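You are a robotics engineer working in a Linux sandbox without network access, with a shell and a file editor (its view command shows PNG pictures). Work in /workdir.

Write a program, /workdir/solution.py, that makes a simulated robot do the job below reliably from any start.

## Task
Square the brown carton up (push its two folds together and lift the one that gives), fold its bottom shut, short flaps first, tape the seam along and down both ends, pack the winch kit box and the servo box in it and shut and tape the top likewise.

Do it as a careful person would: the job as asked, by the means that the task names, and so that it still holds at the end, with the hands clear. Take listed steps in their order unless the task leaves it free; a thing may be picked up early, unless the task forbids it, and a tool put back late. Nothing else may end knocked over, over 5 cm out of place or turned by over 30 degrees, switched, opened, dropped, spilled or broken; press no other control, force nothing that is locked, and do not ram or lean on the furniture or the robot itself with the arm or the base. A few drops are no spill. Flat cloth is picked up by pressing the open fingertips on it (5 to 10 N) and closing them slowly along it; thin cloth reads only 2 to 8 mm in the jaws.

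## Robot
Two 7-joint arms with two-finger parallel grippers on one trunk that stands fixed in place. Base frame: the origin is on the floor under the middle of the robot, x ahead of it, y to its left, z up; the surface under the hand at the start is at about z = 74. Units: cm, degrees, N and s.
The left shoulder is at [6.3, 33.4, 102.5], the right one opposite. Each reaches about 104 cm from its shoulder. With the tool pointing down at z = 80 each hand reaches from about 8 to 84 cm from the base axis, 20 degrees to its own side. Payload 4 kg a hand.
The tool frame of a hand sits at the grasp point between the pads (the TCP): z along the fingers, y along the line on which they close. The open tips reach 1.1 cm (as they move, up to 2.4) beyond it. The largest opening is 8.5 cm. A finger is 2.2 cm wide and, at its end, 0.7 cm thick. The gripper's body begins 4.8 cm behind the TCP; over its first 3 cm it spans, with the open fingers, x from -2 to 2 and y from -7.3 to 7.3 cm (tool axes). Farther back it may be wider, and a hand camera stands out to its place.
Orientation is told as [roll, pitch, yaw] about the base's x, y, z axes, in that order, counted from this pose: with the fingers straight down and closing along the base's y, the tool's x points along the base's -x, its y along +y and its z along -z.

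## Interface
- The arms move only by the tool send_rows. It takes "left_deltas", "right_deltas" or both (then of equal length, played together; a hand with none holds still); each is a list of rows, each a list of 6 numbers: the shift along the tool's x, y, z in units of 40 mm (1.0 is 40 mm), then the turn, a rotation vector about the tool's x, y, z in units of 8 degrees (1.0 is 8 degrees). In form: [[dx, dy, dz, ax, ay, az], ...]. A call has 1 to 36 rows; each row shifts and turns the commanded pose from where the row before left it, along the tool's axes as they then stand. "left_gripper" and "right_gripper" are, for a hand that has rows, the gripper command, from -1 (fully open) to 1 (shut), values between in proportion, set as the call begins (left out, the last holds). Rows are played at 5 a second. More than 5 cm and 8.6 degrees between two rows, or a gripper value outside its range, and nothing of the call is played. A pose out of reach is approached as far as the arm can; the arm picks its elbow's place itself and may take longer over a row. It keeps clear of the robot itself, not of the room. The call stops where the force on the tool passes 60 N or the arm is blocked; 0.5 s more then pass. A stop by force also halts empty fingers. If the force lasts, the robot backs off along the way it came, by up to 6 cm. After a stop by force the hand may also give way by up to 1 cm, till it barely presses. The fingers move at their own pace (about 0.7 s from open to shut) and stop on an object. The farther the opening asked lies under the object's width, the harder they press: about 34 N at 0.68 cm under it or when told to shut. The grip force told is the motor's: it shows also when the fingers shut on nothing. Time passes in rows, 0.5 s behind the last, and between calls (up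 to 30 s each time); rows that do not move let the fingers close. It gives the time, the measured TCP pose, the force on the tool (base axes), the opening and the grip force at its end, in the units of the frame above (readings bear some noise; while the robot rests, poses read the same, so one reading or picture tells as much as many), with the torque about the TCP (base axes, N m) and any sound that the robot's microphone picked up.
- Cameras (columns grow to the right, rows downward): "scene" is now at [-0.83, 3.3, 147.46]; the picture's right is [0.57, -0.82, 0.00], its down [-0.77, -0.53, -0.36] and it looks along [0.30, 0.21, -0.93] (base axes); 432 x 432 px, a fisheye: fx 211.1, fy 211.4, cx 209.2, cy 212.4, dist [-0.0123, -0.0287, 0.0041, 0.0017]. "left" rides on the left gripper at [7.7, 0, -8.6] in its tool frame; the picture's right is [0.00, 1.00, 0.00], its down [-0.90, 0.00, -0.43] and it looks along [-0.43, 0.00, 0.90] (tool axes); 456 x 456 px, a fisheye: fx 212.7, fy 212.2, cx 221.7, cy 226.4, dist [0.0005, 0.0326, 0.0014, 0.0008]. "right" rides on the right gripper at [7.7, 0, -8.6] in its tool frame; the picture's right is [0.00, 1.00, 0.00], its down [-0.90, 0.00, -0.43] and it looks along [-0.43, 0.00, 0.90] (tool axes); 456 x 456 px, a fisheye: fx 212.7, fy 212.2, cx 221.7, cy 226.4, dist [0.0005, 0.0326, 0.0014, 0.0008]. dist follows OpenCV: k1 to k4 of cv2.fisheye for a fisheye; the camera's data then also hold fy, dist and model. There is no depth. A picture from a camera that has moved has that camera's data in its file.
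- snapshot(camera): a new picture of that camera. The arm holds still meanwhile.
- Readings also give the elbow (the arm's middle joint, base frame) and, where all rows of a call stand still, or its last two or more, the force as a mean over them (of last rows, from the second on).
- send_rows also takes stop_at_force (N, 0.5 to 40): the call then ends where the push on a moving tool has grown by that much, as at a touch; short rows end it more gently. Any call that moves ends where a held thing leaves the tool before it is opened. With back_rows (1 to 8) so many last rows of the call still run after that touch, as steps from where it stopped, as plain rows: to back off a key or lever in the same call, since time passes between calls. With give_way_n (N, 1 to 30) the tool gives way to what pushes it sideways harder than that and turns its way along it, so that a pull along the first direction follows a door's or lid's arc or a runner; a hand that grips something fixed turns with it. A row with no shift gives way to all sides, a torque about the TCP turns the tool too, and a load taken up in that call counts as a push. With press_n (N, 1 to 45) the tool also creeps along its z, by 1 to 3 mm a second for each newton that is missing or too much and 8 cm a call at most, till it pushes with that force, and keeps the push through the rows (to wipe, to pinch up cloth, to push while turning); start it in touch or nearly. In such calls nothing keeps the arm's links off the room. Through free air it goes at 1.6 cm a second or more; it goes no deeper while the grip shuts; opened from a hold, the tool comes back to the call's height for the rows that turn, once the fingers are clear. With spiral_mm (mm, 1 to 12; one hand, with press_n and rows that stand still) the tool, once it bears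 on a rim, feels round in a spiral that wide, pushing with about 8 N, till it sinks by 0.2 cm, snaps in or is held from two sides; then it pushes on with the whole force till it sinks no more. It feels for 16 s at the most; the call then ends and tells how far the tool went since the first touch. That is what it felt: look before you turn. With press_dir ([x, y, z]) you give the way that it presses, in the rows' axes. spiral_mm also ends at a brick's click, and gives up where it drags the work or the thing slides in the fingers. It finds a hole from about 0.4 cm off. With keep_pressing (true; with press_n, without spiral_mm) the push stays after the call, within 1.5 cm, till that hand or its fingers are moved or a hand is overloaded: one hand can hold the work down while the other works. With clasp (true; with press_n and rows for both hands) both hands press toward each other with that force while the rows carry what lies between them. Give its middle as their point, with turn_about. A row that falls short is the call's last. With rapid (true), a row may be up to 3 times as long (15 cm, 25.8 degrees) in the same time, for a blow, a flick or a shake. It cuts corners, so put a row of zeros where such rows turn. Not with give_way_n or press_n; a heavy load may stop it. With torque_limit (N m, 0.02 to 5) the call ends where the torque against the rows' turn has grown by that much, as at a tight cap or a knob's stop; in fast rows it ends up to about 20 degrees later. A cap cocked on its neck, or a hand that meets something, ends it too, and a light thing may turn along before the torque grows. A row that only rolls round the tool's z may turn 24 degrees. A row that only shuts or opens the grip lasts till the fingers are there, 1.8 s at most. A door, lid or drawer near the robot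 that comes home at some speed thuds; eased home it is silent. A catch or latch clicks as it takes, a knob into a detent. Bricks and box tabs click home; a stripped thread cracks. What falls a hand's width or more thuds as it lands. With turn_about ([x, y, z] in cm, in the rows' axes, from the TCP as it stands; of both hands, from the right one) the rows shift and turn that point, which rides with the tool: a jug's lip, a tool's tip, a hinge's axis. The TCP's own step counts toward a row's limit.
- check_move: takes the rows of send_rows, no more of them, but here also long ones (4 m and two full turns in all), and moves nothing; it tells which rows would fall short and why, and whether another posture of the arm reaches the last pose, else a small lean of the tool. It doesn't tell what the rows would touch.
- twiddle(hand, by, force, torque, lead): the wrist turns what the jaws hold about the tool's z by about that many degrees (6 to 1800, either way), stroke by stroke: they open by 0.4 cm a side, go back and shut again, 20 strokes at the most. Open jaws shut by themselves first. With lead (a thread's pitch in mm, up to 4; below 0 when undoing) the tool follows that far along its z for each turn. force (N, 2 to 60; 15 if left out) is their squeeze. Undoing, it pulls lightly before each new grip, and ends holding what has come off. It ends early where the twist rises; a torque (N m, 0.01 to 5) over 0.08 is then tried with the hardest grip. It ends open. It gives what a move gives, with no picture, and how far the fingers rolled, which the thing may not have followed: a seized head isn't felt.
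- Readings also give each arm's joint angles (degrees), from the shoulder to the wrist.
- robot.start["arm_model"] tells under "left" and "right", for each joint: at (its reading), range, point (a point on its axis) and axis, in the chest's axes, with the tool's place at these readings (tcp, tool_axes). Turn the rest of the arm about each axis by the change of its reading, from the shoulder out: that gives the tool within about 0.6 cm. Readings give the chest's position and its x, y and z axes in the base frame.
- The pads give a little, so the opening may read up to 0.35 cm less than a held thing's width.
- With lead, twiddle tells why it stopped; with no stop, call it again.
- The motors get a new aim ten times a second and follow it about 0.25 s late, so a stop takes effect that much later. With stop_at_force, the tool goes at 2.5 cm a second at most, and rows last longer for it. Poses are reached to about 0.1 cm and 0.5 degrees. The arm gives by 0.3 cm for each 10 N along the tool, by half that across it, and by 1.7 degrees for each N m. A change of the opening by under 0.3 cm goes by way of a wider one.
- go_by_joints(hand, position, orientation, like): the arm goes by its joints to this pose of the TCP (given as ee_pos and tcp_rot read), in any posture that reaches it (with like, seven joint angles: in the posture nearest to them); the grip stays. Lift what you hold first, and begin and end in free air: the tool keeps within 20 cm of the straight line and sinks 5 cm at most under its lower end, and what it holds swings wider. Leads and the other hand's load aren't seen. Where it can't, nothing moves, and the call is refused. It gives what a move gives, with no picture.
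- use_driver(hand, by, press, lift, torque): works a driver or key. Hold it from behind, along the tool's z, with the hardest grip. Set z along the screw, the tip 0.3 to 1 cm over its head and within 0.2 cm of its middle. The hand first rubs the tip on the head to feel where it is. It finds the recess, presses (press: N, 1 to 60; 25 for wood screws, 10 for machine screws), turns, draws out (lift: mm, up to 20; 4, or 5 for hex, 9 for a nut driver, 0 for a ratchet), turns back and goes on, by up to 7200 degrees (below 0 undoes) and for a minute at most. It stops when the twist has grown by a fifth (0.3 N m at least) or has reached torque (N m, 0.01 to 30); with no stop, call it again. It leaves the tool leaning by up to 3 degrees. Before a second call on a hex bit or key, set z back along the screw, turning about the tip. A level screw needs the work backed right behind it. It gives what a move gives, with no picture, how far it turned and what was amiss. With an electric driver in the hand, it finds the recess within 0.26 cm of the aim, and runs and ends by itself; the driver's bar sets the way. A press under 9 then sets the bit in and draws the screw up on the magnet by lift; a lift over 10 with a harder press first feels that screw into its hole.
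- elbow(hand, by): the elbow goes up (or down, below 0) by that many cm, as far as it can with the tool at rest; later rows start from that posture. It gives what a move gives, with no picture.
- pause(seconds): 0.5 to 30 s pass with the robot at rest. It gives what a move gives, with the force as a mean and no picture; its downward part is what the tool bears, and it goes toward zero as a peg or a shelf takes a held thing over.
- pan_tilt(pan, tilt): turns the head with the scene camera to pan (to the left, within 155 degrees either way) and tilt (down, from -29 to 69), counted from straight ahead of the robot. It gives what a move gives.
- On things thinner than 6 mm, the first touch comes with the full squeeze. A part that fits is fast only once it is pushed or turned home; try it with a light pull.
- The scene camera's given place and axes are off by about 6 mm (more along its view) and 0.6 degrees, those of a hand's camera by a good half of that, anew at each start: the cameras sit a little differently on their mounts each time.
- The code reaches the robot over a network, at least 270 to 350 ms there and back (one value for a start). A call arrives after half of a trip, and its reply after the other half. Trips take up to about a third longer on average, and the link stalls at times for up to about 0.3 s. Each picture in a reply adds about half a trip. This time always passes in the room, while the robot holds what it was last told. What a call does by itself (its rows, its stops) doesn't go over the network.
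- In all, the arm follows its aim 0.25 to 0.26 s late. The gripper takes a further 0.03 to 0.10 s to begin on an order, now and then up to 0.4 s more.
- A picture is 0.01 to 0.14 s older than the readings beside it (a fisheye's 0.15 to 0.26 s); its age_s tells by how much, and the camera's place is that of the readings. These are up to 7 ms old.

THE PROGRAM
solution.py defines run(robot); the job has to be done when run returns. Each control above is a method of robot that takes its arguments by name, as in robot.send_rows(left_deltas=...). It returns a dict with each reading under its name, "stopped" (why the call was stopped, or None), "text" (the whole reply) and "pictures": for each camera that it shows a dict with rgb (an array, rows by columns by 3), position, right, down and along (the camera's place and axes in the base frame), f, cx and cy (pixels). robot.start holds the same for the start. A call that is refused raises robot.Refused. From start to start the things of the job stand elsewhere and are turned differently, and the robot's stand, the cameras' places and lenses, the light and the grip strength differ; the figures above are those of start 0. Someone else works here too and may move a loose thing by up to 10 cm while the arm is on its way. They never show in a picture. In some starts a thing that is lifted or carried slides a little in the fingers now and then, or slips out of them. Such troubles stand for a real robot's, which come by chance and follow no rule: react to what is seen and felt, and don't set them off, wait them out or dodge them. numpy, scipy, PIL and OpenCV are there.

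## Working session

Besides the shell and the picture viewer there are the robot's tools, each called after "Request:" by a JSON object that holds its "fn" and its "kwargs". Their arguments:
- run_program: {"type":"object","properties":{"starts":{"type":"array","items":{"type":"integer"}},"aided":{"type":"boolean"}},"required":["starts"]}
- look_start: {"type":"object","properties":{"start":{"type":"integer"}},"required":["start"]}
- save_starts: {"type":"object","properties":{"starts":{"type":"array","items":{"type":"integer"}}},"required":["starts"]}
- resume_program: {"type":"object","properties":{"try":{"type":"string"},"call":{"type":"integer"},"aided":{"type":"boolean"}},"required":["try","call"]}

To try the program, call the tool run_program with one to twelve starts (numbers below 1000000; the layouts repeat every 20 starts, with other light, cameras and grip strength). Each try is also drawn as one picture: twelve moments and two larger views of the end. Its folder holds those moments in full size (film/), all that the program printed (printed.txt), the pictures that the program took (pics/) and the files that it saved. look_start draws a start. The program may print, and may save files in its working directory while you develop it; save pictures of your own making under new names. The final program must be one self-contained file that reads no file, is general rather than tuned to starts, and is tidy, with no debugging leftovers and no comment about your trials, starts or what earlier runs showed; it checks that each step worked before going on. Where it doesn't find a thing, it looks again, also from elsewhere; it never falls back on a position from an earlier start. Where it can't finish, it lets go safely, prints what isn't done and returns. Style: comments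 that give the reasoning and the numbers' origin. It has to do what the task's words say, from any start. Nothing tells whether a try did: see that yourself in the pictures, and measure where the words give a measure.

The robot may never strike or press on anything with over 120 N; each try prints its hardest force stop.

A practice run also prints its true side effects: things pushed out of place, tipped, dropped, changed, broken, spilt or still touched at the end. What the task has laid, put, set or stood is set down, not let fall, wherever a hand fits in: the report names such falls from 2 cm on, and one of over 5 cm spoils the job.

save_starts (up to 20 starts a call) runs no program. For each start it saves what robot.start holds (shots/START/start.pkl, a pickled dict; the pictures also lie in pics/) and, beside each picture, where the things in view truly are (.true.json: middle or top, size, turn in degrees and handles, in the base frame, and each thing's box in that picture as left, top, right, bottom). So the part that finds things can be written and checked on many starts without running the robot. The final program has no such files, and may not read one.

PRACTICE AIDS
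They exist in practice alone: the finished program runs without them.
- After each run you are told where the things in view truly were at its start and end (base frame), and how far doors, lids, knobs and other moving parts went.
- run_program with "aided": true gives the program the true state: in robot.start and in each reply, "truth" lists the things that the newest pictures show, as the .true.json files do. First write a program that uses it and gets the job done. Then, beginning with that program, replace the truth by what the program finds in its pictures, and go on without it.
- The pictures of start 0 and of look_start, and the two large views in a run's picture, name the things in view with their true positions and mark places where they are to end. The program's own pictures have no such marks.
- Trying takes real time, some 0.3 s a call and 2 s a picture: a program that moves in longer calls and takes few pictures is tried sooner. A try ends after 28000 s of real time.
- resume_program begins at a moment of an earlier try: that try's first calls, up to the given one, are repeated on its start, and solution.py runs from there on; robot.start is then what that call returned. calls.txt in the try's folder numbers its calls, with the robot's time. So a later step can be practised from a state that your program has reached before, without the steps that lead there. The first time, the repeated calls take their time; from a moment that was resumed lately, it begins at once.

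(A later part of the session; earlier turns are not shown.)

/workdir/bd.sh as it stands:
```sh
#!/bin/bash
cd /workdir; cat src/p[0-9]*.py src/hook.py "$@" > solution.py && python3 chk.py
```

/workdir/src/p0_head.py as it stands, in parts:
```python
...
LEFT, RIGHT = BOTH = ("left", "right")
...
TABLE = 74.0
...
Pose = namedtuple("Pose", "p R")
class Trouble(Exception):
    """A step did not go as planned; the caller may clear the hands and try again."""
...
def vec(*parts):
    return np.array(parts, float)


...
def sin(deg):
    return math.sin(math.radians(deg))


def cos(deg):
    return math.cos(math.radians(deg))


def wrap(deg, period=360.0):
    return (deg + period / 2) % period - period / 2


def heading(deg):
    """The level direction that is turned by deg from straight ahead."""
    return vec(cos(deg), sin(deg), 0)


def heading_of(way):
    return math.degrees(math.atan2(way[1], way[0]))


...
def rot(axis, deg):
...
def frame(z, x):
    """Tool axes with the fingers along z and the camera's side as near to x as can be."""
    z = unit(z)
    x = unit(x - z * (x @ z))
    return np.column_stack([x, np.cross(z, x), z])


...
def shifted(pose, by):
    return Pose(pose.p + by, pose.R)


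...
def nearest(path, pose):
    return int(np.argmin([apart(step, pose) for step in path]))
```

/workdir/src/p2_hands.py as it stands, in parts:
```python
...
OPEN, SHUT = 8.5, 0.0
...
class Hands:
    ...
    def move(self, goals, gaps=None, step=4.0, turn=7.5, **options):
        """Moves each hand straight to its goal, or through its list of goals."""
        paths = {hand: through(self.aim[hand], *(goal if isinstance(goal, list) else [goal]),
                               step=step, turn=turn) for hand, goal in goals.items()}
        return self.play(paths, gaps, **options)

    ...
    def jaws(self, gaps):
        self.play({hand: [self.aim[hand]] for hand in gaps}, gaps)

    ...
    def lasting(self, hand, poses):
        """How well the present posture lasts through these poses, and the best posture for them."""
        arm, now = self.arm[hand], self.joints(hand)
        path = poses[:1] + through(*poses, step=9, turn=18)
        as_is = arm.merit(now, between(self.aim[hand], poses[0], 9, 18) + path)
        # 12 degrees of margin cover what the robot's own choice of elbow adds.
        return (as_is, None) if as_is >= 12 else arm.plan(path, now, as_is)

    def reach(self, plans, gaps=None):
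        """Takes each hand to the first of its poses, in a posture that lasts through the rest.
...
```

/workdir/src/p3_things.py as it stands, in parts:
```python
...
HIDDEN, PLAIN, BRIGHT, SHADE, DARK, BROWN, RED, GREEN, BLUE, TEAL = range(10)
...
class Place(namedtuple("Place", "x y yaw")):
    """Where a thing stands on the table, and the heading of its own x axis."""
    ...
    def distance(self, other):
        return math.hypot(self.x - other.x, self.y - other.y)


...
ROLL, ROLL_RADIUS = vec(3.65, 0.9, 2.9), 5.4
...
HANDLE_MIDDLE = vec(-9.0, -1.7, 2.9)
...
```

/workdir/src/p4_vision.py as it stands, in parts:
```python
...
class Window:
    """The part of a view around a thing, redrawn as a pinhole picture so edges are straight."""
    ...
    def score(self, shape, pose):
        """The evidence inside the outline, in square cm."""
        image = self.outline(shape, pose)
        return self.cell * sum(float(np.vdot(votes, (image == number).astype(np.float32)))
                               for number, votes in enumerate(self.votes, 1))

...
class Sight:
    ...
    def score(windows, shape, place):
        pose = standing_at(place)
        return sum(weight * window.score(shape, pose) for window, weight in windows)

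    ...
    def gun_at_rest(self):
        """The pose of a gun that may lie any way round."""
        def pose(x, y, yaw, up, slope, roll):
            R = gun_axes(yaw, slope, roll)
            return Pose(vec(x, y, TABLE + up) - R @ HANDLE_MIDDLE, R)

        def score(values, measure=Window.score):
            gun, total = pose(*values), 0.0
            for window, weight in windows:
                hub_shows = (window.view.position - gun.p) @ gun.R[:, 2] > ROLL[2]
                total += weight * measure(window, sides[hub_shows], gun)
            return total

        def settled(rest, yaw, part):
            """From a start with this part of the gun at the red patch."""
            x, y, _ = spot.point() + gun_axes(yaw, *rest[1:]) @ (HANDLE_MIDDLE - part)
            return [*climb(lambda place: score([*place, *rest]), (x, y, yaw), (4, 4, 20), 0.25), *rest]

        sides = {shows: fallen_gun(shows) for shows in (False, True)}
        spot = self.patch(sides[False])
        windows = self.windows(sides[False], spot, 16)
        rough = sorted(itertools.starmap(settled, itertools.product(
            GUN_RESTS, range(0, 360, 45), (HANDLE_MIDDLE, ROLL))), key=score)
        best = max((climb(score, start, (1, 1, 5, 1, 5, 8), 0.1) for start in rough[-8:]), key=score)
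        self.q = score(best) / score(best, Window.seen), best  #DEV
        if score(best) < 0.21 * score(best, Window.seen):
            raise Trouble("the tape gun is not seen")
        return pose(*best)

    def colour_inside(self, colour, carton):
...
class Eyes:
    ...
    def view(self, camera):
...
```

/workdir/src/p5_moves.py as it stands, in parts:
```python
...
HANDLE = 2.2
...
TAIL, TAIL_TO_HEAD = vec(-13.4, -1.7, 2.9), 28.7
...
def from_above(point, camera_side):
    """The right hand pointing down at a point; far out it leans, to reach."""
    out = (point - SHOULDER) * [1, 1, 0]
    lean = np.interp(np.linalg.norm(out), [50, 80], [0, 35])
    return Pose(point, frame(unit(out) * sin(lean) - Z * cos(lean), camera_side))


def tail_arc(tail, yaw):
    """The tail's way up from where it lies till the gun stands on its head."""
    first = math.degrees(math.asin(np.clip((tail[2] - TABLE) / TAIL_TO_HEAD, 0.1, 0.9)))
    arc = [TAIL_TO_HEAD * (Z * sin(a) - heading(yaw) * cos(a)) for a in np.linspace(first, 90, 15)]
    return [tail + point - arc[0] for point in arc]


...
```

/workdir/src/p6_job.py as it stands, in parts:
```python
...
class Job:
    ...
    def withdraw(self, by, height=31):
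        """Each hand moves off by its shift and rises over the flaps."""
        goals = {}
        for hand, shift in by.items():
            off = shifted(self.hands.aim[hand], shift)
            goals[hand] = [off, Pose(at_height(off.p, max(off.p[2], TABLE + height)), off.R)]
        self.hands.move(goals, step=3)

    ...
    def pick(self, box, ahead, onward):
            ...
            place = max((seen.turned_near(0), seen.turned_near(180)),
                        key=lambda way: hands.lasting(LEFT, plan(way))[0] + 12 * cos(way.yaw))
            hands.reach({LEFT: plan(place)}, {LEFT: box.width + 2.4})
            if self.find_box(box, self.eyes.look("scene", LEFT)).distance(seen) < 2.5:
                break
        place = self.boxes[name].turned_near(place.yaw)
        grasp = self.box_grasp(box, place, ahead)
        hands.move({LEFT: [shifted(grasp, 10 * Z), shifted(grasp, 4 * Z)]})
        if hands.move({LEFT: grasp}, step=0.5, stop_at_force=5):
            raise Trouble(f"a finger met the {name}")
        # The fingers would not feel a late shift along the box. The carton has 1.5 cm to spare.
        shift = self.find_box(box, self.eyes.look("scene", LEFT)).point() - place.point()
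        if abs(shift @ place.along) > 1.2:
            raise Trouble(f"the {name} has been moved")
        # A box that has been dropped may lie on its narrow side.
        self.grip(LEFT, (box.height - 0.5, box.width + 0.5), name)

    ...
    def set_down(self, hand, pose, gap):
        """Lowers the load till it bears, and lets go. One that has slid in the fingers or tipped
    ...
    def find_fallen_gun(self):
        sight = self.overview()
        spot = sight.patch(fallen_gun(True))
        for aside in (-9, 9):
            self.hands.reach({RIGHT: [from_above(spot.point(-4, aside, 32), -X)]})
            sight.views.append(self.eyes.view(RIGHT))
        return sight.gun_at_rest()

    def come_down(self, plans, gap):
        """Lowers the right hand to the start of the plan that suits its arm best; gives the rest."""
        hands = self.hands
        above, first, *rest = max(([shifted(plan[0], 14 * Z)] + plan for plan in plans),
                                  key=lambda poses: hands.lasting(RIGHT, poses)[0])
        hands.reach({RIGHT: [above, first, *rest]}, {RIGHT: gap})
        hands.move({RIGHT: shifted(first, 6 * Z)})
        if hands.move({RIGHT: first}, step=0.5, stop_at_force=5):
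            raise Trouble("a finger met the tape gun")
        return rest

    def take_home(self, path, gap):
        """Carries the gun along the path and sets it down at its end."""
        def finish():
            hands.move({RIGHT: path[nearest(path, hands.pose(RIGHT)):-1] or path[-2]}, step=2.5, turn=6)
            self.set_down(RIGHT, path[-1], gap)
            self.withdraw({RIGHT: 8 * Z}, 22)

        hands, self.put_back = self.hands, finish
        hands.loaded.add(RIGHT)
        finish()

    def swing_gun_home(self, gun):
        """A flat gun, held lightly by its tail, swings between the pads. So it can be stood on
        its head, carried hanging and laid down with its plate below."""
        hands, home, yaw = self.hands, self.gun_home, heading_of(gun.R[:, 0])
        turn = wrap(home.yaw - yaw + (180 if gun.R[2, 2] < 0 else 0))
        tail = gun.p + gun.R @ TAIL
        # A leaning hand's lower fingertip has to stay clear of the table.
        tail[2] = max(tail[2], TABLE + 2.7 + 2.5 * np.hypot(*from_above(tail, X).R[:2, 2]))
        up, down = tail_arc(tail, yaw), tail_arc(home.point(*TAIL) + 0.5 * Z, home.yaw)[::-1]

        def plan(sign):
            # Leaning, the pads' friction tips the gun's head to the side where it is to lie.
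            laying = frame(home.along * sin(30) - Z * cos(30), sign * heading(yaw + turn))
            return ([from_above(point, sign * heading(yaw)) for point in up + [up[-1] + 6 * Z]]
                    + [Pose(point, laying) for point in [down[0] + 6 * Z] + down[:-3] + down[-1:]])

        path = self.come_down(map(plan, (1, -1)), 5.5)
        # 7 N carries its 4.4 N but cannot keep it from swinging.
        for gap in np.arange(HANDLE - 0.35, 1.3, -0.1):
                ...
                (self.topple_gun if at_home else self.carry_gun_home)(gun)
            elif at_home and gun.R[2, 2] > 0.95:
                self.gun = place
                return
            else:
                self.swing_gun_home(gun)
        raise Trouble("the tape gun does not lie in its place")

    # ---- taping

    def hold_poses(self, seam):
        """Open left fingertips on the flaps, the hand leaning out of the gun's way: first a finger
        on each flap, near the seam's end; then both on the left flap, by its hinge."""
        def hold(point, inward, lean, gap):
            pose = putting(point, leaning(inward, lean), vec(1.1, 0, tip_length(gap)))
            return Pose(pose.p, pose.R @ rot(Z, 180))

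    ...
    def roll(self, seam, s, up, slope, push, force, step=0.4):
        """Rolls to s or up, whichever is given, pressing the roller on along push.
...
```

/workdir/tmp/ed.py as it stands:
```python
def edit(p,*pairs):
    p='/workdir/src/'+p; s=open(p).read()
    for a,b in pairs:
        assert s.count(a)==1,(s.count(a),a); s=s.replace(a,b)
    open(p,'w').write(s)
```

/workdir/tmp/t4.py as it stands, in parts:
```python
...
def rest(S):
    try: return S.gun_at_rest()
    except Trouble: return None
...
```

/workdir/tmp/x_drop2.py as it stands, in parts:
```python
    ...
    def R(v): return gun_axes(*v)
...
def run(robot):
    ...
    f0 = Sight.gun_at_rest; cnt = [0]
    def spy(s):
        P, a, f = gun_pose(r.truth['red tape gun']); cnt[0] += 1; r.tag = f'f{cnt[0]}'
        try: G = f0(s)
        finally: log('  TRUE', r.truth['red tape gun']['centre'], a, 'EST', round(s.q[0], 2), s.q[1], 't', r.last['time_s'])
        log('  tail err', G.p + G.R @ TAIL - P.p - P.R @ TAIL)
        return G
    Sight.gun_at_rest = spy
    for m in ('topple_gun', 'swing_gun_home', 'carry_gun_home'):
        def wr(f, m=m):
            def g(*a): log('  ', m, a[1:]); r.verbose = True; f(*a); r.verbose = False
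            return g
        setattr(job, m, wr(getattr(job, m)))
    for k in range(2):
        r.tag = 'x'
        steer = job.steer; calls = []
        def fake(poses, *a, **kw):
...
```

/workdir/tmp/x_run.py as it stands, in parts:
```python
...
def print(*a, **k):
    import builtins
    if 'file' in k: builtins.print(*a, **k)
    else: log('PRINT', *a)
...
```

```bash
cd /workdir; for s in 0 12 34 17; do echo "## $s"; grep -v "look\|pan_" runs/068_start$s/log.txt | sed 's/ q\[[^]]*\]//; s/np.float64//g; s/stop_at_force/saf/' | cut -c1-150; done
```

```text
## 0
0 DROP row 2/12 roller z 8 home Place(x=(54.32282358992572), y=(-36.19261769402908), yaw=(-13.638659333369636))
  TRUE [44.2, -35.7, 76.9] [-29.97  -0.     0.  ] EST 0.54 [ 35.61 -32.75 330.44   3.02   0.99  -0.17] t 79.0
  tail err [ 0.05 -0.1   0.2 ]
  FETCHED
1 DROP row 1/12 roller z 5 home Place(x=(54.32282358992572), y=(-36.19261769402908), yaw=(-13.638659333369636))
  TRUE [45.5, -31.8, 76.9] [-45.95  -0.     0.  ] EST 0.53 [ 38.22 -26.52 314.09   2.94   0.99   1.22] t 158.5
  tail err [ 0.2  -0.01  0.12]
   swing_gun_home ()
  #56 192s go_b0  R[35.1,-23.4,91.0] F[-0.6,-0.2,0.1] g6.05 
  #57 193s send1  R[35.2,-23.4,91.0] F[-1.4,-0.7,0.7] g5.57 
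  #58 195s send2  R[35.0,-23.5,83.1] F[0.2,0.0,0.6] g5.57 
  #59 199s send13 saf=5 R[35.3,-23.2,77.0] F[0.4,0.0,-0.6] g5.57 
  #60 201s send1  R[35.2,-23.3,77.0] F[-0.7,-0.8,-0.2] g2.2 
  #61 210s send36  R[63.5,-42.1,108.8] F[0.5,-0.1,-3.9] g2.2 
  #62 216s send28  R[43.2,-35.2,86.0] F[0.6,0.2,-1.4] g2.2 
  #63 218s send9 saf=5 R[42.7,-35.0,85.1] F[-0.6,-0.7,-1.1] g2.2 !! right hand out of reach, approached as far as the arm can: row 3 (row 3: joint 4 a
TROUBLE the right hand fell 3 cm short
TROUBLE the right hand fell 3 cm short
## 12
0 DROP row 7/12 roller z 17 home Place(x=(48.31079862424447), y=(-48.55899966601397), yaw=(14.40056917492983))
  TRUE [67.1, -48.7, 78.9] [149.02 -20.69 -90.  ] EST 0.32 [ 74.63 -53.21 149.41   3.31 -21.6  -90.84] t 78.9
  tail err [-0.21  0.17 -0.07]
   carry_gun_home ()
  #32 100s send20  R[63.8,-46.6,96.0] F[-1.4,1.2,0.6] g8.52 
  #33 102s send2  R[63.7,-46.8,88.0] F[-0.7,0.5,1.6] g8.52 
  #34 105s send12 saf=5 R[63.5,-46.7,82.1] F[-0.6,0.6,0.4] g8.52 
  #35 107s send1  R[63.5,-46.8,82.3] F[-0.8,-1.0,4.5] g6.25 
TROUBLE the tape gun is not in the fingers
  TRUE [66.9, -48.9, 78.9] [150.85 -20.61 269.97] EST 0.29 [ 74.29 -53.01 151.44   3.89 -20.16 -93.15] t 125.8
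  tail err [-0.46  0.32  0.6 ]
   carry_gun_home ()
  #49 149s send21  R[63.0,-46.7,96.4] F[0.3,-0.1,0.5] g8.29 
  #50 150s send3  R[63.1,-46.7,88.2] F[0.4,0.9,-0.5] g8.29 
  #51 154s send12 saf=5 R[63.2,-47.0,82.5] F[0.3,0.3,0.1] g8.29 
  #52 156s send1  R[63.2,-47.0,82.7] F[-1.3,-0.6,4.4] g5.68 
  #53 164s send36  R[49.9,-42.0,91.8] F[0.6,0.0,-4.1] g5.68 
  #54 165s send1  R[49.8,-39.7,91.8] F[-0.2,0.0,-3.9] g5.68 
  #55 168s send10 saf=5 R[49.8,-39.8,86.9] F[-0.2,-0.6,-3.9] g5.68 
  #56 171s send14 saf=8 R[49.8,-39.8,82.7] F[-0.7,0.6,2.1] g5.68 
  #57 173s send14 saf=3 R[49.8,-39.7,82.8] F[-0.3,0.9,-2.0] g5.68 !! stopped in row 4 (right hand): the force on the tool changed by as much as was as
  #58 174s send1  R[49.8,-39.8,82.8] F[-0.3,0.1,0.1] g8.54 
  #59 176s send5  R[49.8,-39.6,96.3] F[-0.1,0.1,-0.3] g8.54 
  TRUE [45.8, -40.6, 78.9] [ 14.88 -20.6  -90.02] EST 0.4 [ 37.29 -42.9   14.58   3.21 -20.05 -93.04] t 201.6
  tail err [ 0.19  0.04 -0.07]
   topple_gun ()
  #69 230s go_b0  R[48.2,-34.0,98.5] F[-0.9,-0.7,-0.1] g8.54 
  #70 232s send1  R[48.3,-34.1,98.5] F[0.1,0.1,0.3] g0.0 
  #71 233s send3  R[48.3,-33.9,90.3] F[-0.4,-0.1,-0.3] g0.0 
  #72 236s send12 saf=5 R[48.4,-34.0,84.7] F[-0.3,0.2,-0.1] g0.0 
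  #73 241s send17 saf=8 R[50.1,-42.2,84.6] F[0.6,0.5,0.7] g0.0 
  #74 242s send5  R[49.7,-41.1,96.1] F[-0.2,-0.5,0.4] g0.0 
  TRUE [46.5, -45.7, 78.9] [ -1.6  -20.61 -89.93] EST 0.42 [ 37.71 -45.61 358.28   3.21 -20.01 -93.36] t 266.7
  tail err [ 0.21 -0.15 -0.07]
   topple_gun ()
  #84 298s go_b0  R[50.7,-40.2,98.5] F[-0.8,0.5,-0.8] g0.0 
  #85 299s send1  R[50.7,-40.2,98.5] F[0.3,-0.7,-0.6] g0.0 
  #86 301s send3  R[50.9,-40.3,90.4] F[0.2,0.5,-0.4] g0.0 
  #87 304s send12 saf=5 R[50.7,-40.1,84.5] F[-0.9,0.5,0.6] g0.0 
  #88 308s send18 saf=8 R[50.3,-48.8,84.7] F[-0.4,0.4,-0.3] g0.0 
  #89 310s send5  R[50.0,-47.8,95.9] F[-0.1,0.3,-0.3] g0.0 
  TRUE [45.7, -51.1, 78.9] [-19.21 -20.69 -90.04] EST 0.44 [ 37.56 -48.32 340.92   3.33 -19.83 -90.95] t 335.0
  tail err [ 0.35 -0.19  0.08]
   carry_gun_home ()
  #99 354s send6  R[49.8,-52.8,95.7] F[0.2,0.5,0.0] g8.52 
  #100 356s send3  R[49.4,-52.4,87.6] F[0.7,-0.3,-0.1] g8.52 
  #101 359s send12 saf=5 R[49.9,-52.3,81.7] F[-0.4,-1.0,-0.1] g8.52 
  #102 361s send1  R[50.0,-52.3,82.0] F[1.7,1.9,3.6] g6.36 
TROUBLE the tape gun is not in the fingers
## 34
TROUBLE take the load slipped out of the hand
## 17
0 DROP row 10/12 roller z 22 home Place(x=(53.981874067184314), y=(-43.21294719527482), yaw=(364.6162044424384))
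  TRUE [68.5, -37.4, 76.7] [-179.19   -3.88  180.97] EST 0.14 [ 77.4  -38.98 182.02   2.03  -1.44 175.08] t 88.5
TROUBLE the tape gun is not seen
  TRUE [68.5, -37.4, 76.7] [-179.19   -3.88  180.97] EST 0.13 [ 77.61 -39.14 181.28   2.62   1.75 174.35] t 137.5
TROUBLE the tape gun is not seen
```

```bash
cd /workdir && python3 - <<'E'
import sys,re; sys.path.insert(0,'tmp')
from ed import edit
s=open('src/p6_job.py').read()
a=s.index("    def come_down"); b=s.index("    # ---- taping")
s=s[:a]+'''    def come_down(self, plans, gap):
        """Lowers the right hand to the start of the plan that suits its arm best; gives the rest."""
        hands = self.hands
        above, first, *rest = max(([shifted(plan[0], 14 * Z)] + plan for plan in plans),
                                  key=lambda poses: hands.lasting(RIGHT, poses)[0])
        hands.reach({RIGHT: [above, first, *rest]}, {RIGHT: gap})
        hands.move({RIGHT: shifted(first, 6 * Z)})
        if hands.move({RIGHT: first}, step=0.5, stop_at_force=5):
            raise Trouble("a finger met the tape gun")
        return rest

    def take_home(self, path, gap):
        """Carries the gun along the path and sets it down at its end."""
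        def finish():
            hands.move({RIGHT: path[nearest(path[:-1], hands.pose(RIGHT)):-1]}, step=2.5, turn=6)
            self.set_down(RIGHT, path[-1], gap)
            self.withdraw({RIGHT: -9 * path[-1].R[:, 2]}, 22)

        hands, self.put_back = self.hands, finish
        hands.loaded.add(RIGHT)
        finish()

    def swing_gun_home(self, gun):
        """A flat gun, held lightly by its tail, swings between the pads. So it can be stood on
        its head, carried hanging and laid down with its plate below."""
        hands, home, yaw = self.hands, self.gun_home, heading_of(gun.R[:, 0])
        turn = wrap(home.yaw - yaw + (180 if gun.R[2, 2] < 0 else 0))
        tail = gun.p + gun.R @ TAIL
        # A leaning hand's lower fingertip has to stay clear of the table.
        tail[2] = max(tail[2], TABLE + 2.7 + 2.5 * np.hypot(*from_above(tail, X).R[:2, 2]))
        up, down = tail_arc(tail, yaw), tail_arc(home.point(*TAIL) + 0.5 * Z, home.yaw)[::-1]
        up, down = up + [up[-1] + 6 * Z], [down[0] + 6 * Z] + down[:-3] + down[-1:]

        def plan(sign):
            # Leaning at first, the pads' friction tips the head to the side where it is to lie.
            return ([from_above(point, sign * heading(yaw)) for point in up]
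                    + [Pose(point, frame(home.along * sin(lean) - Z * cos(lean), sign * heading(yaw + turn)))
                       for point, lean in zip(down, np.linspace(30, -10, len(down)))])

        path = self.come_down(map(plan, (1, -1)), 5.5)
        # 7 N carries its 4.4 N but cannot keep it from swinging.
        for gap in np.arange(HANDLE - 0.35, 1.3, -0.1):
            hands.jaws({RIGHT: gap})
            if hands.reading["right_grip_force"] > 6.5:
                break
        if abs(hands.gap(RIGHT) - HANDLE) > 0.5:
            raise Trouble("the tape gun is not in the fingers")
        self.take_home(path, 5.5)

    def carry_gun_home(self, gun):
        """A gun on edge balances across its roll. It is turned well away from the carton and set
        down leaning by 45 degrees, twice what it takes to settle on its plate."""
        home, yaw, grip = self.gun_home, heading_of(gun.R[:, 0]), ROLL_RADIUS + 2.5
        start, turn = gun.p + gun.R @ ROLL + 2.5 * Z, wrap(home.yaw - yaw)
        plate_side = math.copysign(1, gun.R[2, 1]) * home.across
        tilt = rot(np.cross(Z, plate_side), 45)
        end = home.point(*ROLL[:2]) - ROLL_RADIUS * plate_side + tilt @ (grip * Z - 2.5 * plate_side)
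        spot = vec(end[0], min(end[1], self.bench.y - 32), TABLE + grip + 10)

        def plan(turn):
            # The camera is over the handle, for the roller stands higher than the roll.
            axes = [frame(-Z, -heading(yaw + by)) for by in np.linspace(0, turn, 5)]
            return [Pose(start, axes[0]), Pose(start + 10 * Z, axes[0]), *(Pose(spot, R) for R in axes),
                    Pose(end + 8 * Z, tilt @ axes[-1]), Pose(end, tilt @ axes[-1])]

        path = self.come_down(map(plan, (turn, turn - math.copysign(360, turn))), OPEN)
        self.grip(RIGHT, (4.4, 7), "tape gun")
        self.take_home(path, OPEN)

    def fetch_gun(self):
        """Sees to it that the gun lies on its plate, about where it was first found."""
        for _ in range(4):
            gun = self.find_fallen_gun()
            self.gun = Place(*gun.p[:2], heading_of(gun.R[:, 0]))
            if abs(gun.R[2, 2]) < 0.7:
                self.carry_gun_home(gun)
            elif (gun.R[2, 2] < 0.95 or self.gun.distance(self.gun_home) > 12
                  or abs(wrap(self.gun.yaw - self.gun_home.yaw)) > 35):
                self.swing_gun_home(gun)
            else:
                return
        raise Trouble("the tape gun does not lie in its place")

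'''+s[b:]
open('src/p6_job.py','w').write(s)
edit('p4_vision.py',
("""        self.q = score(best) / score(best, Window.seen), best  #DEV
        if score(best) < 0.21 * score(best, Window.seen):
            raise Trouble("the tape gun is not seen")
        return pose(*best)
""","""        gun = pose(*best)
        handle = (HANDLE_MIDDLE + np.linspace(-5 * X, 5 * X, 21))[None] @ gun.R.T + gun.p
        classes = np.array([view.classes(handle) for view in self.views])
        self.q = np.count_nonzero(classes == RED) / max(np.count_nonzero(classes), 1), best  #DEV
        if np.count_nonzero(classes == RED) <= 0.4 * np.count_nonzero(classes):
            raise Trouble("the tape gun is not seen")
        return gun
"""),
("""        def score(values, measure=Window.score):
            gun, total = pose(*values), 0.0
            for window, weight in windows:
                hub_shows = (window.view.position - gun.p) @ gun.R[:, 2] > ROLL[2]
                total += weight * measure(window, sides[hub_shows], gun)""","""        def score(values):
            gun, total = pose(*values), 0.0
            for window, weight in windows:
                hub_shows = (window.view.position - gun.p) @ gun.R[:, 2] > ROLL[2]
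                total += weight * window.score(sides[hub_shows], gun)"""))
E
sed -i "s/('topple_gun', 'swing_gun_home', 'carry_gun_home')/('swing_gun_home', 'carry_gun_home')/" tmp/x_drop2.py; ./bd.sh tmp/x_drop2.py; tail -8 runs/068_start34/calls.txt | cut -c1-200; python3 - <<'E'
from PIL import Image
import glob
fs=sorted(glob.glob('/workdir/runs/068_start34/film/*'));print(fs)
fs=[f for f in fs][-7:-1]
ims=[Image.open(f).convert('RGB') for f in fs]
W=Image.new('RGB',(1200,800))
for i,im in enumerate(ims): W.paste(im.crop((200,90,400,290)).resize((400,400),Image.LANCZOS),(i%3*400,i//3*400))
W.save('/workdir/tmp/a.png')
E
```

```text
checked
11 42.1 s send_rows
12 42.5 s snapshot
13 43.0 s snapshot
14 44.9 s send_rows
15 47.7 s send_rows
16 49.2 s send_rows
17 49.5 s snapshot
18 57.1 s send_rows
['/workdir/runs/068_start34/film/00_0s.png', '/workdir/runs/068_start34/film/01_16s.png', '/workdir/runs/068_start34/film/02_27s.png', '/workdir/runs/068_start34/film/03_27s.png', '/workdir/runs/068_start34/film/04_29s.png', '/workdir/runs/068_start34/film/05_40s.png', '/workdir/runs/068_start34/film/06_40s.png', '/workdir/runs/068_start34/film/07_42s.png', '/workdir/runs/068_start34/film/08_48s.png', '/workdir/runs/068_start34/film/09_48s.png', '/workdir/runs/068_start34/film/10_57s.png', '/workdir/runs/068_start34/film/11_57s.png']
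```

View /workdir/tmp/a.png

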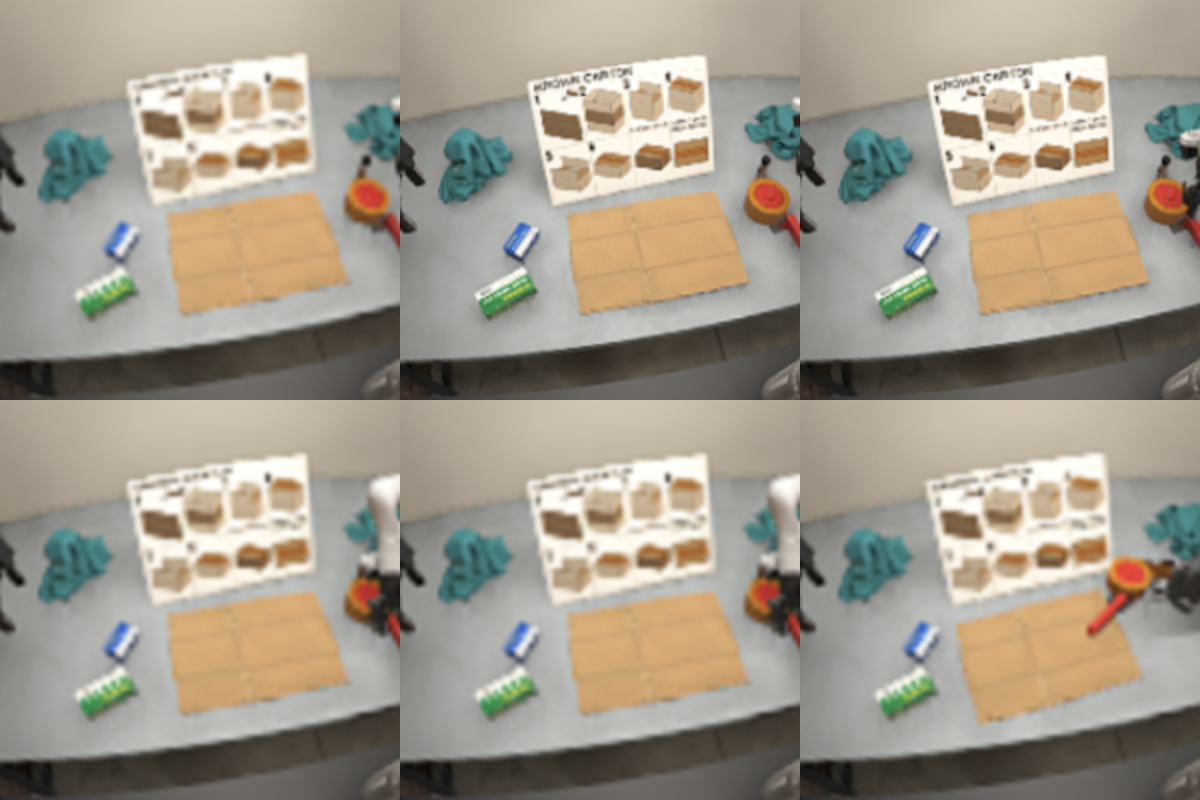

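Request:
{"fn": "run_program", "kwargs": {"starts": [0,12,34,17], "aided": true}}

```text
start 0: the program ran to its end; ended at 235 s after 72 calls; force stops 0; side effects: none; picture: runs/069_start0/film.png
truly, at the start (base frame, cm): brown carton middle [58.1, 0.0, 74.2], turned -113.0 degrees; winch kit box middle [68.1, 20.4, 76.2], turned -49.0 degrees; brown carton inside top [54.0, 1.8, 81.8], turned -113.0 degrees; servo box middle [49.6, 26.9, 75.8], turned -49.0 degrees; brown carton back bottom flap middle [44.1, -10.3, 75.1], turned to 0.0 degrees (shut 90.0, open 0.0); brown carton back wall middle [52.3, -13.8, 75.1], turned to 178.0 degrees (shut 90.0, open 0.0); brown carton front bottom flap middle [49.9, 3.5, 74.2], turned to 0.0 degrees (shut 90.0, open 0.0); brown carton back top flap middle [60.4, -17.2, 75.1], turned to 0.0 degrees (shut 90.0, open 0.0); brown carton left bottom flap middle [51.7, 6.6, 74.8], turned to 0.0 degrees (shut 90.0, open 0.0); brown carton left wall middle [59.5, 3.3, 74.8], turned to 2.0 degrees (shut 90.0, open 0.0); brown carton front top flap middle [66.3, -3.4, 74.2], turned to 0.0 degrees (shut 90.0, open 0.0); brown carton left top flap middle [67.3, 0.0, 74.8], turned to 0.0 degrees (shut 90.0, open 0.0); teal club t-shirt middle [85.1, 33.1, 77.8]; red tape gun middle [54.3, -36.1, 76.9], turned -14.0 degrees
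truly, at the end (base frame, cm): winch kit box middle [68.1, 20.4, 76.2], turned -49.0 degrees; brown carton inside top [54.0, 1.8, 81.8], turned -113.0 degrees; servo box middle [49.6, 26.9, 75.8], turned -49.0 degrees; red tape gun middle [76.7, -31.8, 78.9], turned 92.0 degrees; carton leaflet middle [88.8, -19.4, 87.3], turned -88.0 degrees; brown carton left bottom flap middle [51.7, 6.6, 74.8], turned to -0.0 degrees (shut 90.0, open 0.0); brown carton front bottom flap middle [49.9, 3.6, 74.2], turned to 0.0 degrees (shut 90.0, open 0.0); brown carton left wall middle [59.5, 3.3, 74.8], turned to 2.0 degrees (shut 90.0, open 0.0); brown carton back top flap middle [60.4, -17.2, 75.1], turned to 0.5 degrees (shut 90.0, open 0.0); brown carton left top flap middle [67.3, 0.0, 74.8], turned to -0.0 degrees (shut 90.0, open 0.0); brown carton back wall middle [52.2, -13.7, 75.1], turned to 178.0 degrees (shut 90.0, open 0.0); brown carton front top flap middle [66.3, -3.4, 74.2], turned to 0.1 degrees (shut 90.0, open 0.0); teal club t-shirt middle [85.4, -55.7, 77.5]; brown carton back bottom flap middle [44.1, -10.2, 75.1], turned to 0.1 degrees (shut 90.0, open 0.0)
truly, parts that move: brown carton back bottom flap turns from 90 (shut) to 0 (open) degrees: 0 at the start, 0 to 0.1 on the way, 0.1 at the end; brown carton back wall turns from 90 (shut) to 0 (open) degrees: 178 at the start, 178 to 178 on the way, 178 at the end; brown carton front bottom flap turns from 90 (shut) to 0 (open) degrees: 0 at the start, 0 to 0 on the way, 0 at the end; brown carton back top flap turns from 90 (shut) to 0 (open) degrees: 0 at the start, 0 to 0.6 on the way, 0.5 at the end; brown carton left bottom flap turns from 90 (shut) to 0 (open) degrees: 0 at the start, 0 to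 0 on the way, -0 at the end; brown carton left wall turns from 90 (shut) to 0 (open) degrees: 2 at the start, 2 to 2 on the way, 2 at the end; brown carton front top flap turns from 90 (shut) to 0 (open) degrees: 0 at the start, 0 to 0.1 on the way, 0.1 at the end; brown carton left top flap turns from 90 (shut) to 0 (open) degrees: 0 at the start, 0 to 0 on the way, -0 at the end

start 12: the program ran to its end; ended at 305 s after 100 calls; force stops 0; side effects: none; picture: runs/069_start12/film.png
truly, at the start (base frame, cm): brown carton middle [45.1, -6.7, 74.2], turned -95.0 degrees; winch kit box middle [37.9, 28.0, 76.2], turned 30.0 degrees; brown carton inside top [40.6, -6.3, 81.8], turned -95.0 degrees; servo box middle [63.9, 11.1, 75.8], turned 85.0 degrees; brown carton back top flap middle [52.7, -22.4, 75.1], turned to 0.0 degrees (shut 90.0, open 0.0); brown carton back wall middle [43.8, -21.6, 75.1], turned to 178.0 degrees (shut 90.0, open 0.0); brown carton front top flap middle [53.9, -7.4, 74.2], turned to 0.0 degrees (shut 90.0, open 0.0); brown carton left top flap middle [53.8, -3.9, 74.8], turned to 0.0 degrees (shut 90.0, open 0.0); brown carton back bottom flap middle [35.0, -20.9, 75.1], turned to 0.0 degrees (shut 90.0, open 0.0); brown carton left wall middle [45.4, -3.2, 74.8], turned to 2.0 degrees (shut 90.0, open 0.0); brown carton front bottom flap middle [36.2, -6.0, 74.2], turned to 0.0 degrees (shut 90.0, open 0.0); brown carton left bottom flap middle [36.9, -2.5, 74.8], turned to 0.0 degrees (shut 90.0, open 0.0); carton leaflet middle [82.1, -16.5, 87.3], turned -84.0 degrees; red tape gun middle [48.0, -48.9, 76.9], turned 14.0 degrees; teal club t-shirt middle [80.1, 28.1, 77.8]
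truly, at the end (base frame, cm): brown carton middle [44.6, -5.9, 74.2], turned -92.0 degrees; winch kit box middle [37.9, 28.0, 76.2], turned 30.0 degrees; brown carton inside top [40.1, -5.7, 81.8], turned -92.0 degrees; servo box middle [63.9, 11.1, 75.8], turned 85.0 degrees; red tape gun middle [47.4, -49.7, 76.9], turned 8.0 degrees; brown carton back wall middle [44.2, -20.9, 75.1], turned to 178.0 degrees (shut 90.0, open 0.0); brown carton back top flap middle [53.1, -21.1, 75.1], turned to 0.3 degrees (shut 90.0, open 0.0); brown carton back bottom flap middle [35.3, -20.6, 75.1], turned to 0.2 degrees (shut 90.0, open 0.0); brown carton left bottom flap middle [36.2, -2.1, 74.8], turned to 0.3 degrees (shut 90.0, open 0.0); brown carton left wall middle [44.7, -2.4, 74.8], turned to 2.0 degrees (shut 90.0, open 0.0); brown carton left top flap middle [53.2, -2.6, 74.8], turned to 0.4 degrees (shut 90.0, open 0.0)
truly, parts that move: brown carton back top flap turns from 90 (shut) to 0 (open) degrees: 0 at the start, 0 to 0.3 on the way, 0.3 at the end; brown carton back wall turns from 90 (shut) to 0 (open) degrees: 178 at the start, 178 to 178 on the way, 178 at the end; brown carton front top flap turns from 90 (shut) to 0 (open) degrees: 0 at the start, -0.1 to 0 on the way, -0.1 at the end; brown carton left top flap turns from 90 (shut) to 0 (open) degrees: 0 at the start, 0 to 0.4 on the way, 0.4 at the end; brown carton back bottom flap turns from 90 (shut) to 0 (open) degrees: 0 at the start, 0 to 0.2 on the way, 0.2 at the end; brown carton left wall turns from 90 (shut) to 0 (open) degrees: 2 at the start, 2 to 2 on the way, 2 at the end; brown carton front bottom flap turns from 90 (shut) to 0 (open) degrees: 0 at the start, 0 to 0 on the way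, 0 at the end; brown carton left bottom flap turns from 90 (shut) to 0 (open) degrees: 0 at the start, 0 to 0.3 on the way, 0.3 at the end

start 34: the program ran to its end; ended at 422 s after 119 calls; force stops 0; side effects: none; picture: runs/069_start34/film.png
truly, at the start (base frame, cm): brown carton middle [43.9, -7.2, 74.2], turned -89.0 degrees; winch kit box middle [36.8, 18.1, 76.2], turned 114.0 degrees; brown carton inside top [39.4, -7.2, 81.8], turned -89.0 degrees; servo box middle [49.4, 14.4, 75.8], turned -34.0 degrees; brown carton back wall middle [44.1, -22.2, 75.1], turned to 178.0 degrees (shut 90.0, open 0.0); brown carton back bottom flap middle [35.2, -22.3, 75.1], turned to 0.0 degrees (shut 90.0, open 0.0); brown carton back top flap middle [53.0, -22.0, 75.1], turned to 0.0 degrees (shut 90.0, open 0.0); brown carton left wall middle [43.8, -3.7, 74.8], turned to 2.0 degrees (shut 90.0, open 0.0); brown carton front bottom flap middle [35.0, -7.3, 74.2], turned to 0.0 degrees (shut 90.0, open 0.0); brown carton left bottom flap middle [35.4, -3.8, 74.8], turned to 0.0 degrees (shut 90.0, open 0.0); brown carton front top flap middle [52.8, -7.0, 74.2], turned to 0.0 degrees (shut 90.0, open 0.0); brown carton left top flap middle [52.3, -3.5, 74.8], turned to 0.0 degrees (shut 90.0, open 0.0); carton leaflet middle [70.9, -12.9, 87.3], turned -84.0 degrees; teal club t-shirt middle [75.1, 28.1, 77.8]; red tape gun middle [46.9, -45.5, 76.9], turned 10.0 degrees
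truly, at the end (base frame, cm): brown carton middle [43.5, -6.3, 74.2], turned -82.0 degrees; winch kit box middle [36.8, 18.1, 76.2], turned 114.0 degrees; brown carton inside top [39.1, -6.9, 81.8], turned -82.0 degrees; servo box middle [49.4, 14.4, 75.8], turned -34.0 degrees; red tape gun middle [47.9, -45.2, 76.9], turned 10.0 degrees; brown carton back wall middle [45.5, -21.2, 75.1], turned to 178.0 degrees (shut 90.0, open 0.0); brown carton back top flap middle [54.3, -20.0, 75.1], turned to 0.5 degrees (shut 90.0, open 0.0); brown carton back bottom flap middle [36.7, -22.4, 75.1], turned to 0.3 degrees (shut 90.0, open 0.0); brown carton left wall middle [43.0, -2.9, 74.8], turned to 2.0 degrees (shut 90.0, open 0.0); carton leaflet middle [75.1, -10.2, 87.3], turned -73.0 degrees; brown carton left top flap middle [51.4, -1.7, 74.8], turned to 0.1 degrees (shut 90.0, open 0.0); brown carton front top flap middle [52.3, -5.1, 74.2], turned to 0.1 degrees (shut 90.0, open 0.0); brown carton front bottom flap middle [34.7, -7.5, 74.2], turned to 0.2 degrees (shut 90.0, open 0.0); brown carton left bottom flap middle [34.6, -4.0, 74.8], turned to 0.2 degrees (shut 90.0, open 0.0)
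truly, parts that move: brown carton back wall turns from 90 (shut) to 0 (open) degrees: 178 at the start, 178 to 178 on the way, 178 at the end; brown carton back bottom flap turns from 90 (shut) to 0 (open) degrees: 0 at the start, 0 to 0.3 on the way, 0.3 at the end; brown carton back top flap turns from 90 (shut) to 0 (open) degrees: 0 at the start, 0 to 0.8 on the way, 0.5 at the end; brown carton left wall turns from 90 (shut) to 0 (open) degrees: 2 at the start, 2 to 2 on the way, 2 at the end; brown carton front bottom flap turns from 90 (shut) to 0 (open) degrees: 0 at the start, 0 to 0.3 on the way, 0.2 at the end; brown carton left bottom flap turns from 90 (shut) to 0 (open) degrees: 0 at the start, 0 to 0.2 on the way, 0.2 at the end; brown carton front top flap turns from 90 (shut) to 0 (open) degrees: 0 at the start, 0 to 0.1 on the way, 0.1 at the end; brown carton left top flap turns from 90 (shut) to 0 (open) degrees: 0 at the start, 0 to 0.1 on the way, 0.1 at the end

start 17: the program ran to its end; ended at 430 s after 117 calls; force stops 0; side effects: tape gun is still touched; picture: runs/069_start17/film.png
truly, at the start (base frame, cm): brown carton middle [47.3, -1.3, 74.2], turned -87.0 degrees; winch kit box middle [42.7, 25.1, 76.2], turned -82.0 degrees; brown carton inside top [42.8, -1.6, 81.8], turned -87.0 degrees; servo box middle [55.1, 17.3, 75.8], turned 2.0 degrees; brown carton back wall middle [48.2, -16.3, 75.1], turned to 178.0 degrees (shut 90.0, open 0.0); brown carton back bottom flap middle [39.3, -16.8, 75.1], turned to 0.0 degrees (shut 90.0, open 0.0); brown carton back top flap middle [57.1, -15.7, 75.1], turned to 0.0 degrees (shut 90.0, open 0.0); brown carton front bottom flap middle [38.4, -1.9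, 74.2], turned to 0.0 degrees (shut 90.0, open 0.0); brown carton left wall middle [47.1, 2.2, 74.8], turned to 2.0 degrees (shut 90.0, open 0.0); brown carton left bottom flap middle [38.6, 1.7, 74.8], turned to 0.0 degrees (shut 90.0, open 0.0); brown carton front top flap middle [56.1, -0.8, 74.2], turned to 0.0 degrees (shut 90.0, open 0.0); brown carton left top flap middle [55.5, 2.7, 74.8], turned to 0.0 degrees (shut 90.0, open 0.0); carton leaflet middle [77.7, -10.1, 87.3], turned -99.0 degrees; teal club t-shirt middle [80.1, 33.1, 77.8]; red tape gun middle [53.7, -43.4, 76.9], turned 4.0 degrees
truly, at the end (base frame, cm): winch kit box middle [42.7, 25.1, 76.2], turned -82.0 degrees; brown carton inside top [43.6, -1.3, 81.8], turned -90.0 degrees; servo box middle [55.1, 17.3, 75.8], turned 2.0 degrees; teal club t-shirt middle [81.7, -57.0, 76.9]; red tape gun middle [75.4, -51.6, 77.7], turned -132.0 degrees; carton leaflet middle [78.1, -9.9, 87.3], turned -98.0 degrees; brown carton left wall middle [48.0, 2.2, 74.8], turned to 2.0 degrees (shut 90.0, open 0.0); brown carton left top flap middle [56.5, 2.3, 74.8], turned to 0.0 degrees (shut 90.0, open 0.0); brown carton left bottom flap middle [39.5, 2.1, 74.8], turned to 0.1 degrees (shut 90.0, open 0.0); brown carton front top flap middle [56.9, -1.2, 74.2], turned to 0.1 degrees (shut 90.0, open 0.0); brown carton front bottom flap middle [39.2, -1.4, 74.2], turned to 0.2 degrees (shut 90.0, open 0.0); brown carton back top flap middle [57.0, -16.2, 75.1], turned to 0.4 degrees (shut 90.0, open 0.0); teal club t-shirt middle [80.1, 33.1, 77.8]; brown carton back wall middle [48.1, -16.3, 75.1], turned to 178.0 degrees (shut 90.0, open 0.0)
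truly, parts that move: brown carton back wall turns from 90 (shut) to 0 (open) degrees: 178 at the start, 178 to 178 on the way, 178 at the end; brown carton back bottom flap turns from 90 (shut) to 0 (open) degrees: 0 at the start, 0 to 0 on the way, 0 at the end; brown carton back top flap turns from 90 (shut) to 0 (open) degrees: 0 at the start, 0 to 0.5 on the way, 0.4 at the end; brown carton front bottom flap turns from 90 (shut) to 0 (open) degrees: 0 at the start, 0 to 0.2 on the way, 0.2 at the end; brown carton left wall turns from 90 (shut) to 0 (open) degrees: 2 at the start, 2 to 2 on the way, 2 at the end; brown carton left bottom flap turns from 90 (shut) to 0 (open) degrees: 0 at the start, 0 to 0.1 on the way, 0.1 at the end; brown carton front top flap turns from 90 (shut) to 0 (open) degrees: 0 at the start, 0 to 0.1 on the way, 0.1 at the end; brown carton left top flap turns from 90 (shut) to 0 (open) degrees: 0 at the start, 0 to 0 on the way, 0 at the end
```

```bash
cd /workdir; for s in 0 12 34 17; do echo "## $s"; grep -v "look\|pan_\|tail err" runs/069_start$s/log.txt | grep -v "^  #.*g[0-9.]* q[^!]*$" | sed 's/ q\[[^]]*\]//; s/np.float64//g; s/stop_at_force/saf/; s/home Place.*//' | cut -c1-170; done
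```

```text
## 0
0 DROP row 7/12 roller z 17 
  TRUE [65.8, -40.6, 78.9] [149.78 -20.74 -90.04] EST 0.9 [ 73.42 -45.1  149.37   3.18 -21.63 -92.61] t 62.8
   carry_gun_home ()
  #36 100s send8  R[58.4,-37.4,90.0] F[-0.4,-1.3,-1.3] g0.0 !! stopped in row 8 (right hand): the held thing left the tool; the commanded pose is now the measured one
TROUBLE the load slipped out of the hand
  TRUE [58.9, -30.1, 77.1] [ 30.84   2.62 175.74] EST 1.0 [ 50.43 -33.22  32.3    3.26   1.03 184.69] t 133.3
   swing_gun_home ()
  #54 168s send36  R[68.2,-21.7,102.6] F[-0.2,-0.3,-0.4] g2.15 !! stopped in row 28 (right hand): the held thing left the tool; the commanded pose is now the measured one
  #59 190s send14 saf=3 R[40.8,-34.6,76.6] F[-0.1,-0.7,-0.4] g1.85 !! stopped in row 13 (right hand): the force on the tool changed by as much as was asked; the commanded
  TRUE [76.7, -31.8, 78.9] [ 92.22 -20.6  270.04] EST 0.94 [ 77.13 -40.72  92.82   3.3  -22.92 -92.45] t 234.3
   carry_gun_home ()
TROUBLE the right hand cannot reach [ 77. -28.  96.]
## 12
0 DROP row 4/12 roller z 12 
  TRUE [63.9, -45.0, 78.9] [-177.76  -20.71  -89.96] EST 0.98 [ 72.63 -44.58 182.73   3.27 -21.84 -90.43] t 81.3
   carry_gun_home ()
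  #42 136s send14 saf=3 R[51.4,-45.2,81.7] F[-0.1,0.3,-3.1] g5.67 !! stopped in row 7 (right hand): the force on the tool changed by as much as was asked; the commanded p
  TRUE [47.5, -49.2, 76.9] [-0.85  0.    0.  ] EST 1.0 [ 38.6  -50.91   0.44   2.76   3.12   2.66] t 155.8
  FETCHED
1 DROP row 12/12 roller z 26 
  TRUE [60.6, -34.1, 78.9] [-146.65  -20.64  -89.94] EST 0.98 [ 67.76 -29.26 213.77   3.42 -21.44 -85.87] t 234.9
   carry_gun_home ()
  #88 285s send14 saf=3 R[51.1,-45.2,81.7] F[0.7,-0.1,-2.5] g5.71 !! stopped in row 7 (right hand): the force on the tool changed by as much as was asked; the commanded p
  TRUE [47.4, -49.7, 76.9] [ 7.75 -0.    0.  ] EST 1.0 [ 38.86 -52.66   8.53   2.7    2.71   2.43] t 304.3
  FETCHED
## 34
0 DROP row 2/12 roller z 8 
  TRUE [43.5, -33.0, 77.6] [-20.8    1.87   3.54] EST 1.0 [ 34.71 -31.56 340.94   3.64   3.13   4.44] t 90.7
   swing_gun_home ()
  #38 145s send27  R[52.3,-45.7,100.9] F[0.7,0.0,-0.6] g1.81 !! stopped in row 14 (right hand): the held thing left the tool; the commanded pose is now the measured one
  #42 159s send14 saf=3 R[34.2,-49.2,76.6] F[-0.7,0.2,0.1] g1.81 !! stopped in row 12 (right hand): the force on the tool changed by as much as was asked; the commanded p
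  TRUE [61.5, -30.9, 76.9] [-58.09   0.   180.  ] EST 0.98 [ 58.12 -22.31 303.58   3.22   0.77 179.52] t 184.6
   swing_gun_home ()
  #62 234s send14 saf=8 R[34.1,-49.3,79.3] F[-1.1,0.0,1.6] g2.18 !! stopped in row 13 (right hand): the force on the tool changed by as much as was asked; the commanded p
  #63 235s send21 saf=3 R[34.1,-49.3,79.2] F[-0.1,0.1,2.1] g2.18 !! stopped in row 4 (right hand): the force on the tool changed by as much as was asked; the commanded po
  TRUE [47.3, -45.1, 76.9] [10.78 -0.    0.  ] EST 1.0 [ 39.02 -48.49  11.32   2.81   1.43   0.7 ] t 265.9
  FETCHED
1 DROP row 7/12 roller z 17 
  TRUE [65.2, -32.7, 77.2] [147.07  -4.06   0.74] EST 1.0 [ 73.67 -36.15 148.12   2.71  -2.06   3.51] t 339.0
   swing_gun_home ()
  #107 389s send14 saf=8 R[34.2,-49.5,78.8] F[-0.2,-0.6,3.4] g2.21 !! stopped in row 14 (right hand): the force on the tool changed by as much as was asked; the commanded
  #108 390s send18 saf=3 R[34.2,-49.4,78.8] F[-0.5,-1.9,3.2] g2.21 !! stopped in row 3 (right hand): the force on the tool changed by as much as was asked; the commanded 
  TRUE [47.9, -45.2, 76.9] [10.27 -0.    0.  ] EST 1.0 [ 39.67 -48.59  11.12   2.78   0.84  -1.3 ] t 420.8
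  FETCHED
## 17
0 DROP row 9/12 roller z 21 
  TRUE [70.9, -43.7, 76.9] [-172.83    0.    180.  ] EST 0.85 [ 79.94 -44.22 188.87   2.66   0.53 178.91] t 73.4
   swing_gun_home ()
  #37 130s send26  R[44.6,-45.6,89.0] F[-0.2,0.9,0.8] g1.93 !! stopped in row 26 (right hand): the held thing left the tool; the commanded pose is now the measured one
  #41 142s send14 saf=3 R[40.6,-46.0,76.6] F[0.5,0.0,-0.7] g1.83 !! stopped in row 13 (right hand): the force on the tool changed by as much as was asked; the commanded p
  TRUE [56.5, -52.9, 76.9] [-42.02   0.   360.  ] EST 1.0 [ 48.77 -48.27 317.98   2.78   1.04  -0.3 ] t 155.8
   swing_gun_home ()
  #58 204s send29  R[59.4,-44.6,101.3] F[0.1,-0.7,0.2] g1.85 !! stopped in row 15 (right hand): the held thing left the tool; the commanded pose is now the measured one
  #62 217s send14 saf=3 R[40.8,-45.8,76.6] F[-0.3,-0.7,0.2] g1.85 !! stopped in row 12 (right hand): the force on the tool changed by as much as was asked; the commanded 
  TRUE [66.6, -33.4, 76.9] [-24.92   0.   180.  ] EST 1.0 [ 59.17 -28.12 -23.15   2.93   0.21 180.8 ] t 263.1
   swing_gun_home ()
  #82 313s send36  R[68.2,-44.0,102.8] F[0.7,-1.6,-0.6] g1.84 !! stopped in row 27 (right hand): the held thing left the tool; the commanded pose is now the measured one
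  #86 328s send14 saf=3 R[40.5,-45.8,76.6] F[0.5,0.1,0.9] g1.84 !! stopped in row 14 (right hand): the force on the tool changed by as much as was asked; the commanded po
  TRUE [75.5, -51.9, 77.0] [-127.83   -1.81  173.23] EST 0.92 [ 82.4  -46.02 232.61   2.67  -4.53 185.75] t 342.7
   swing_gun_home ()
  #99 368s send13 saf=5 R[85.2,-42.6,80.9] F[0.1,0.6,0.9] g5.55 !! stopped in row 9 (right hand): the force on the tool changed by as much as was asked; the commanded pos
TROUBLE a finger met the tape gun
  TRUE [75.6, -51.9, 77.0] [-128.05   -4.1   185.68] EST 0.94 [ 82.4  -45.73 233.99   2.96  -2.59 186.54] t 390.1
   swing_gun_home ()
TROUBLE the tape gun is not in the fingers
```

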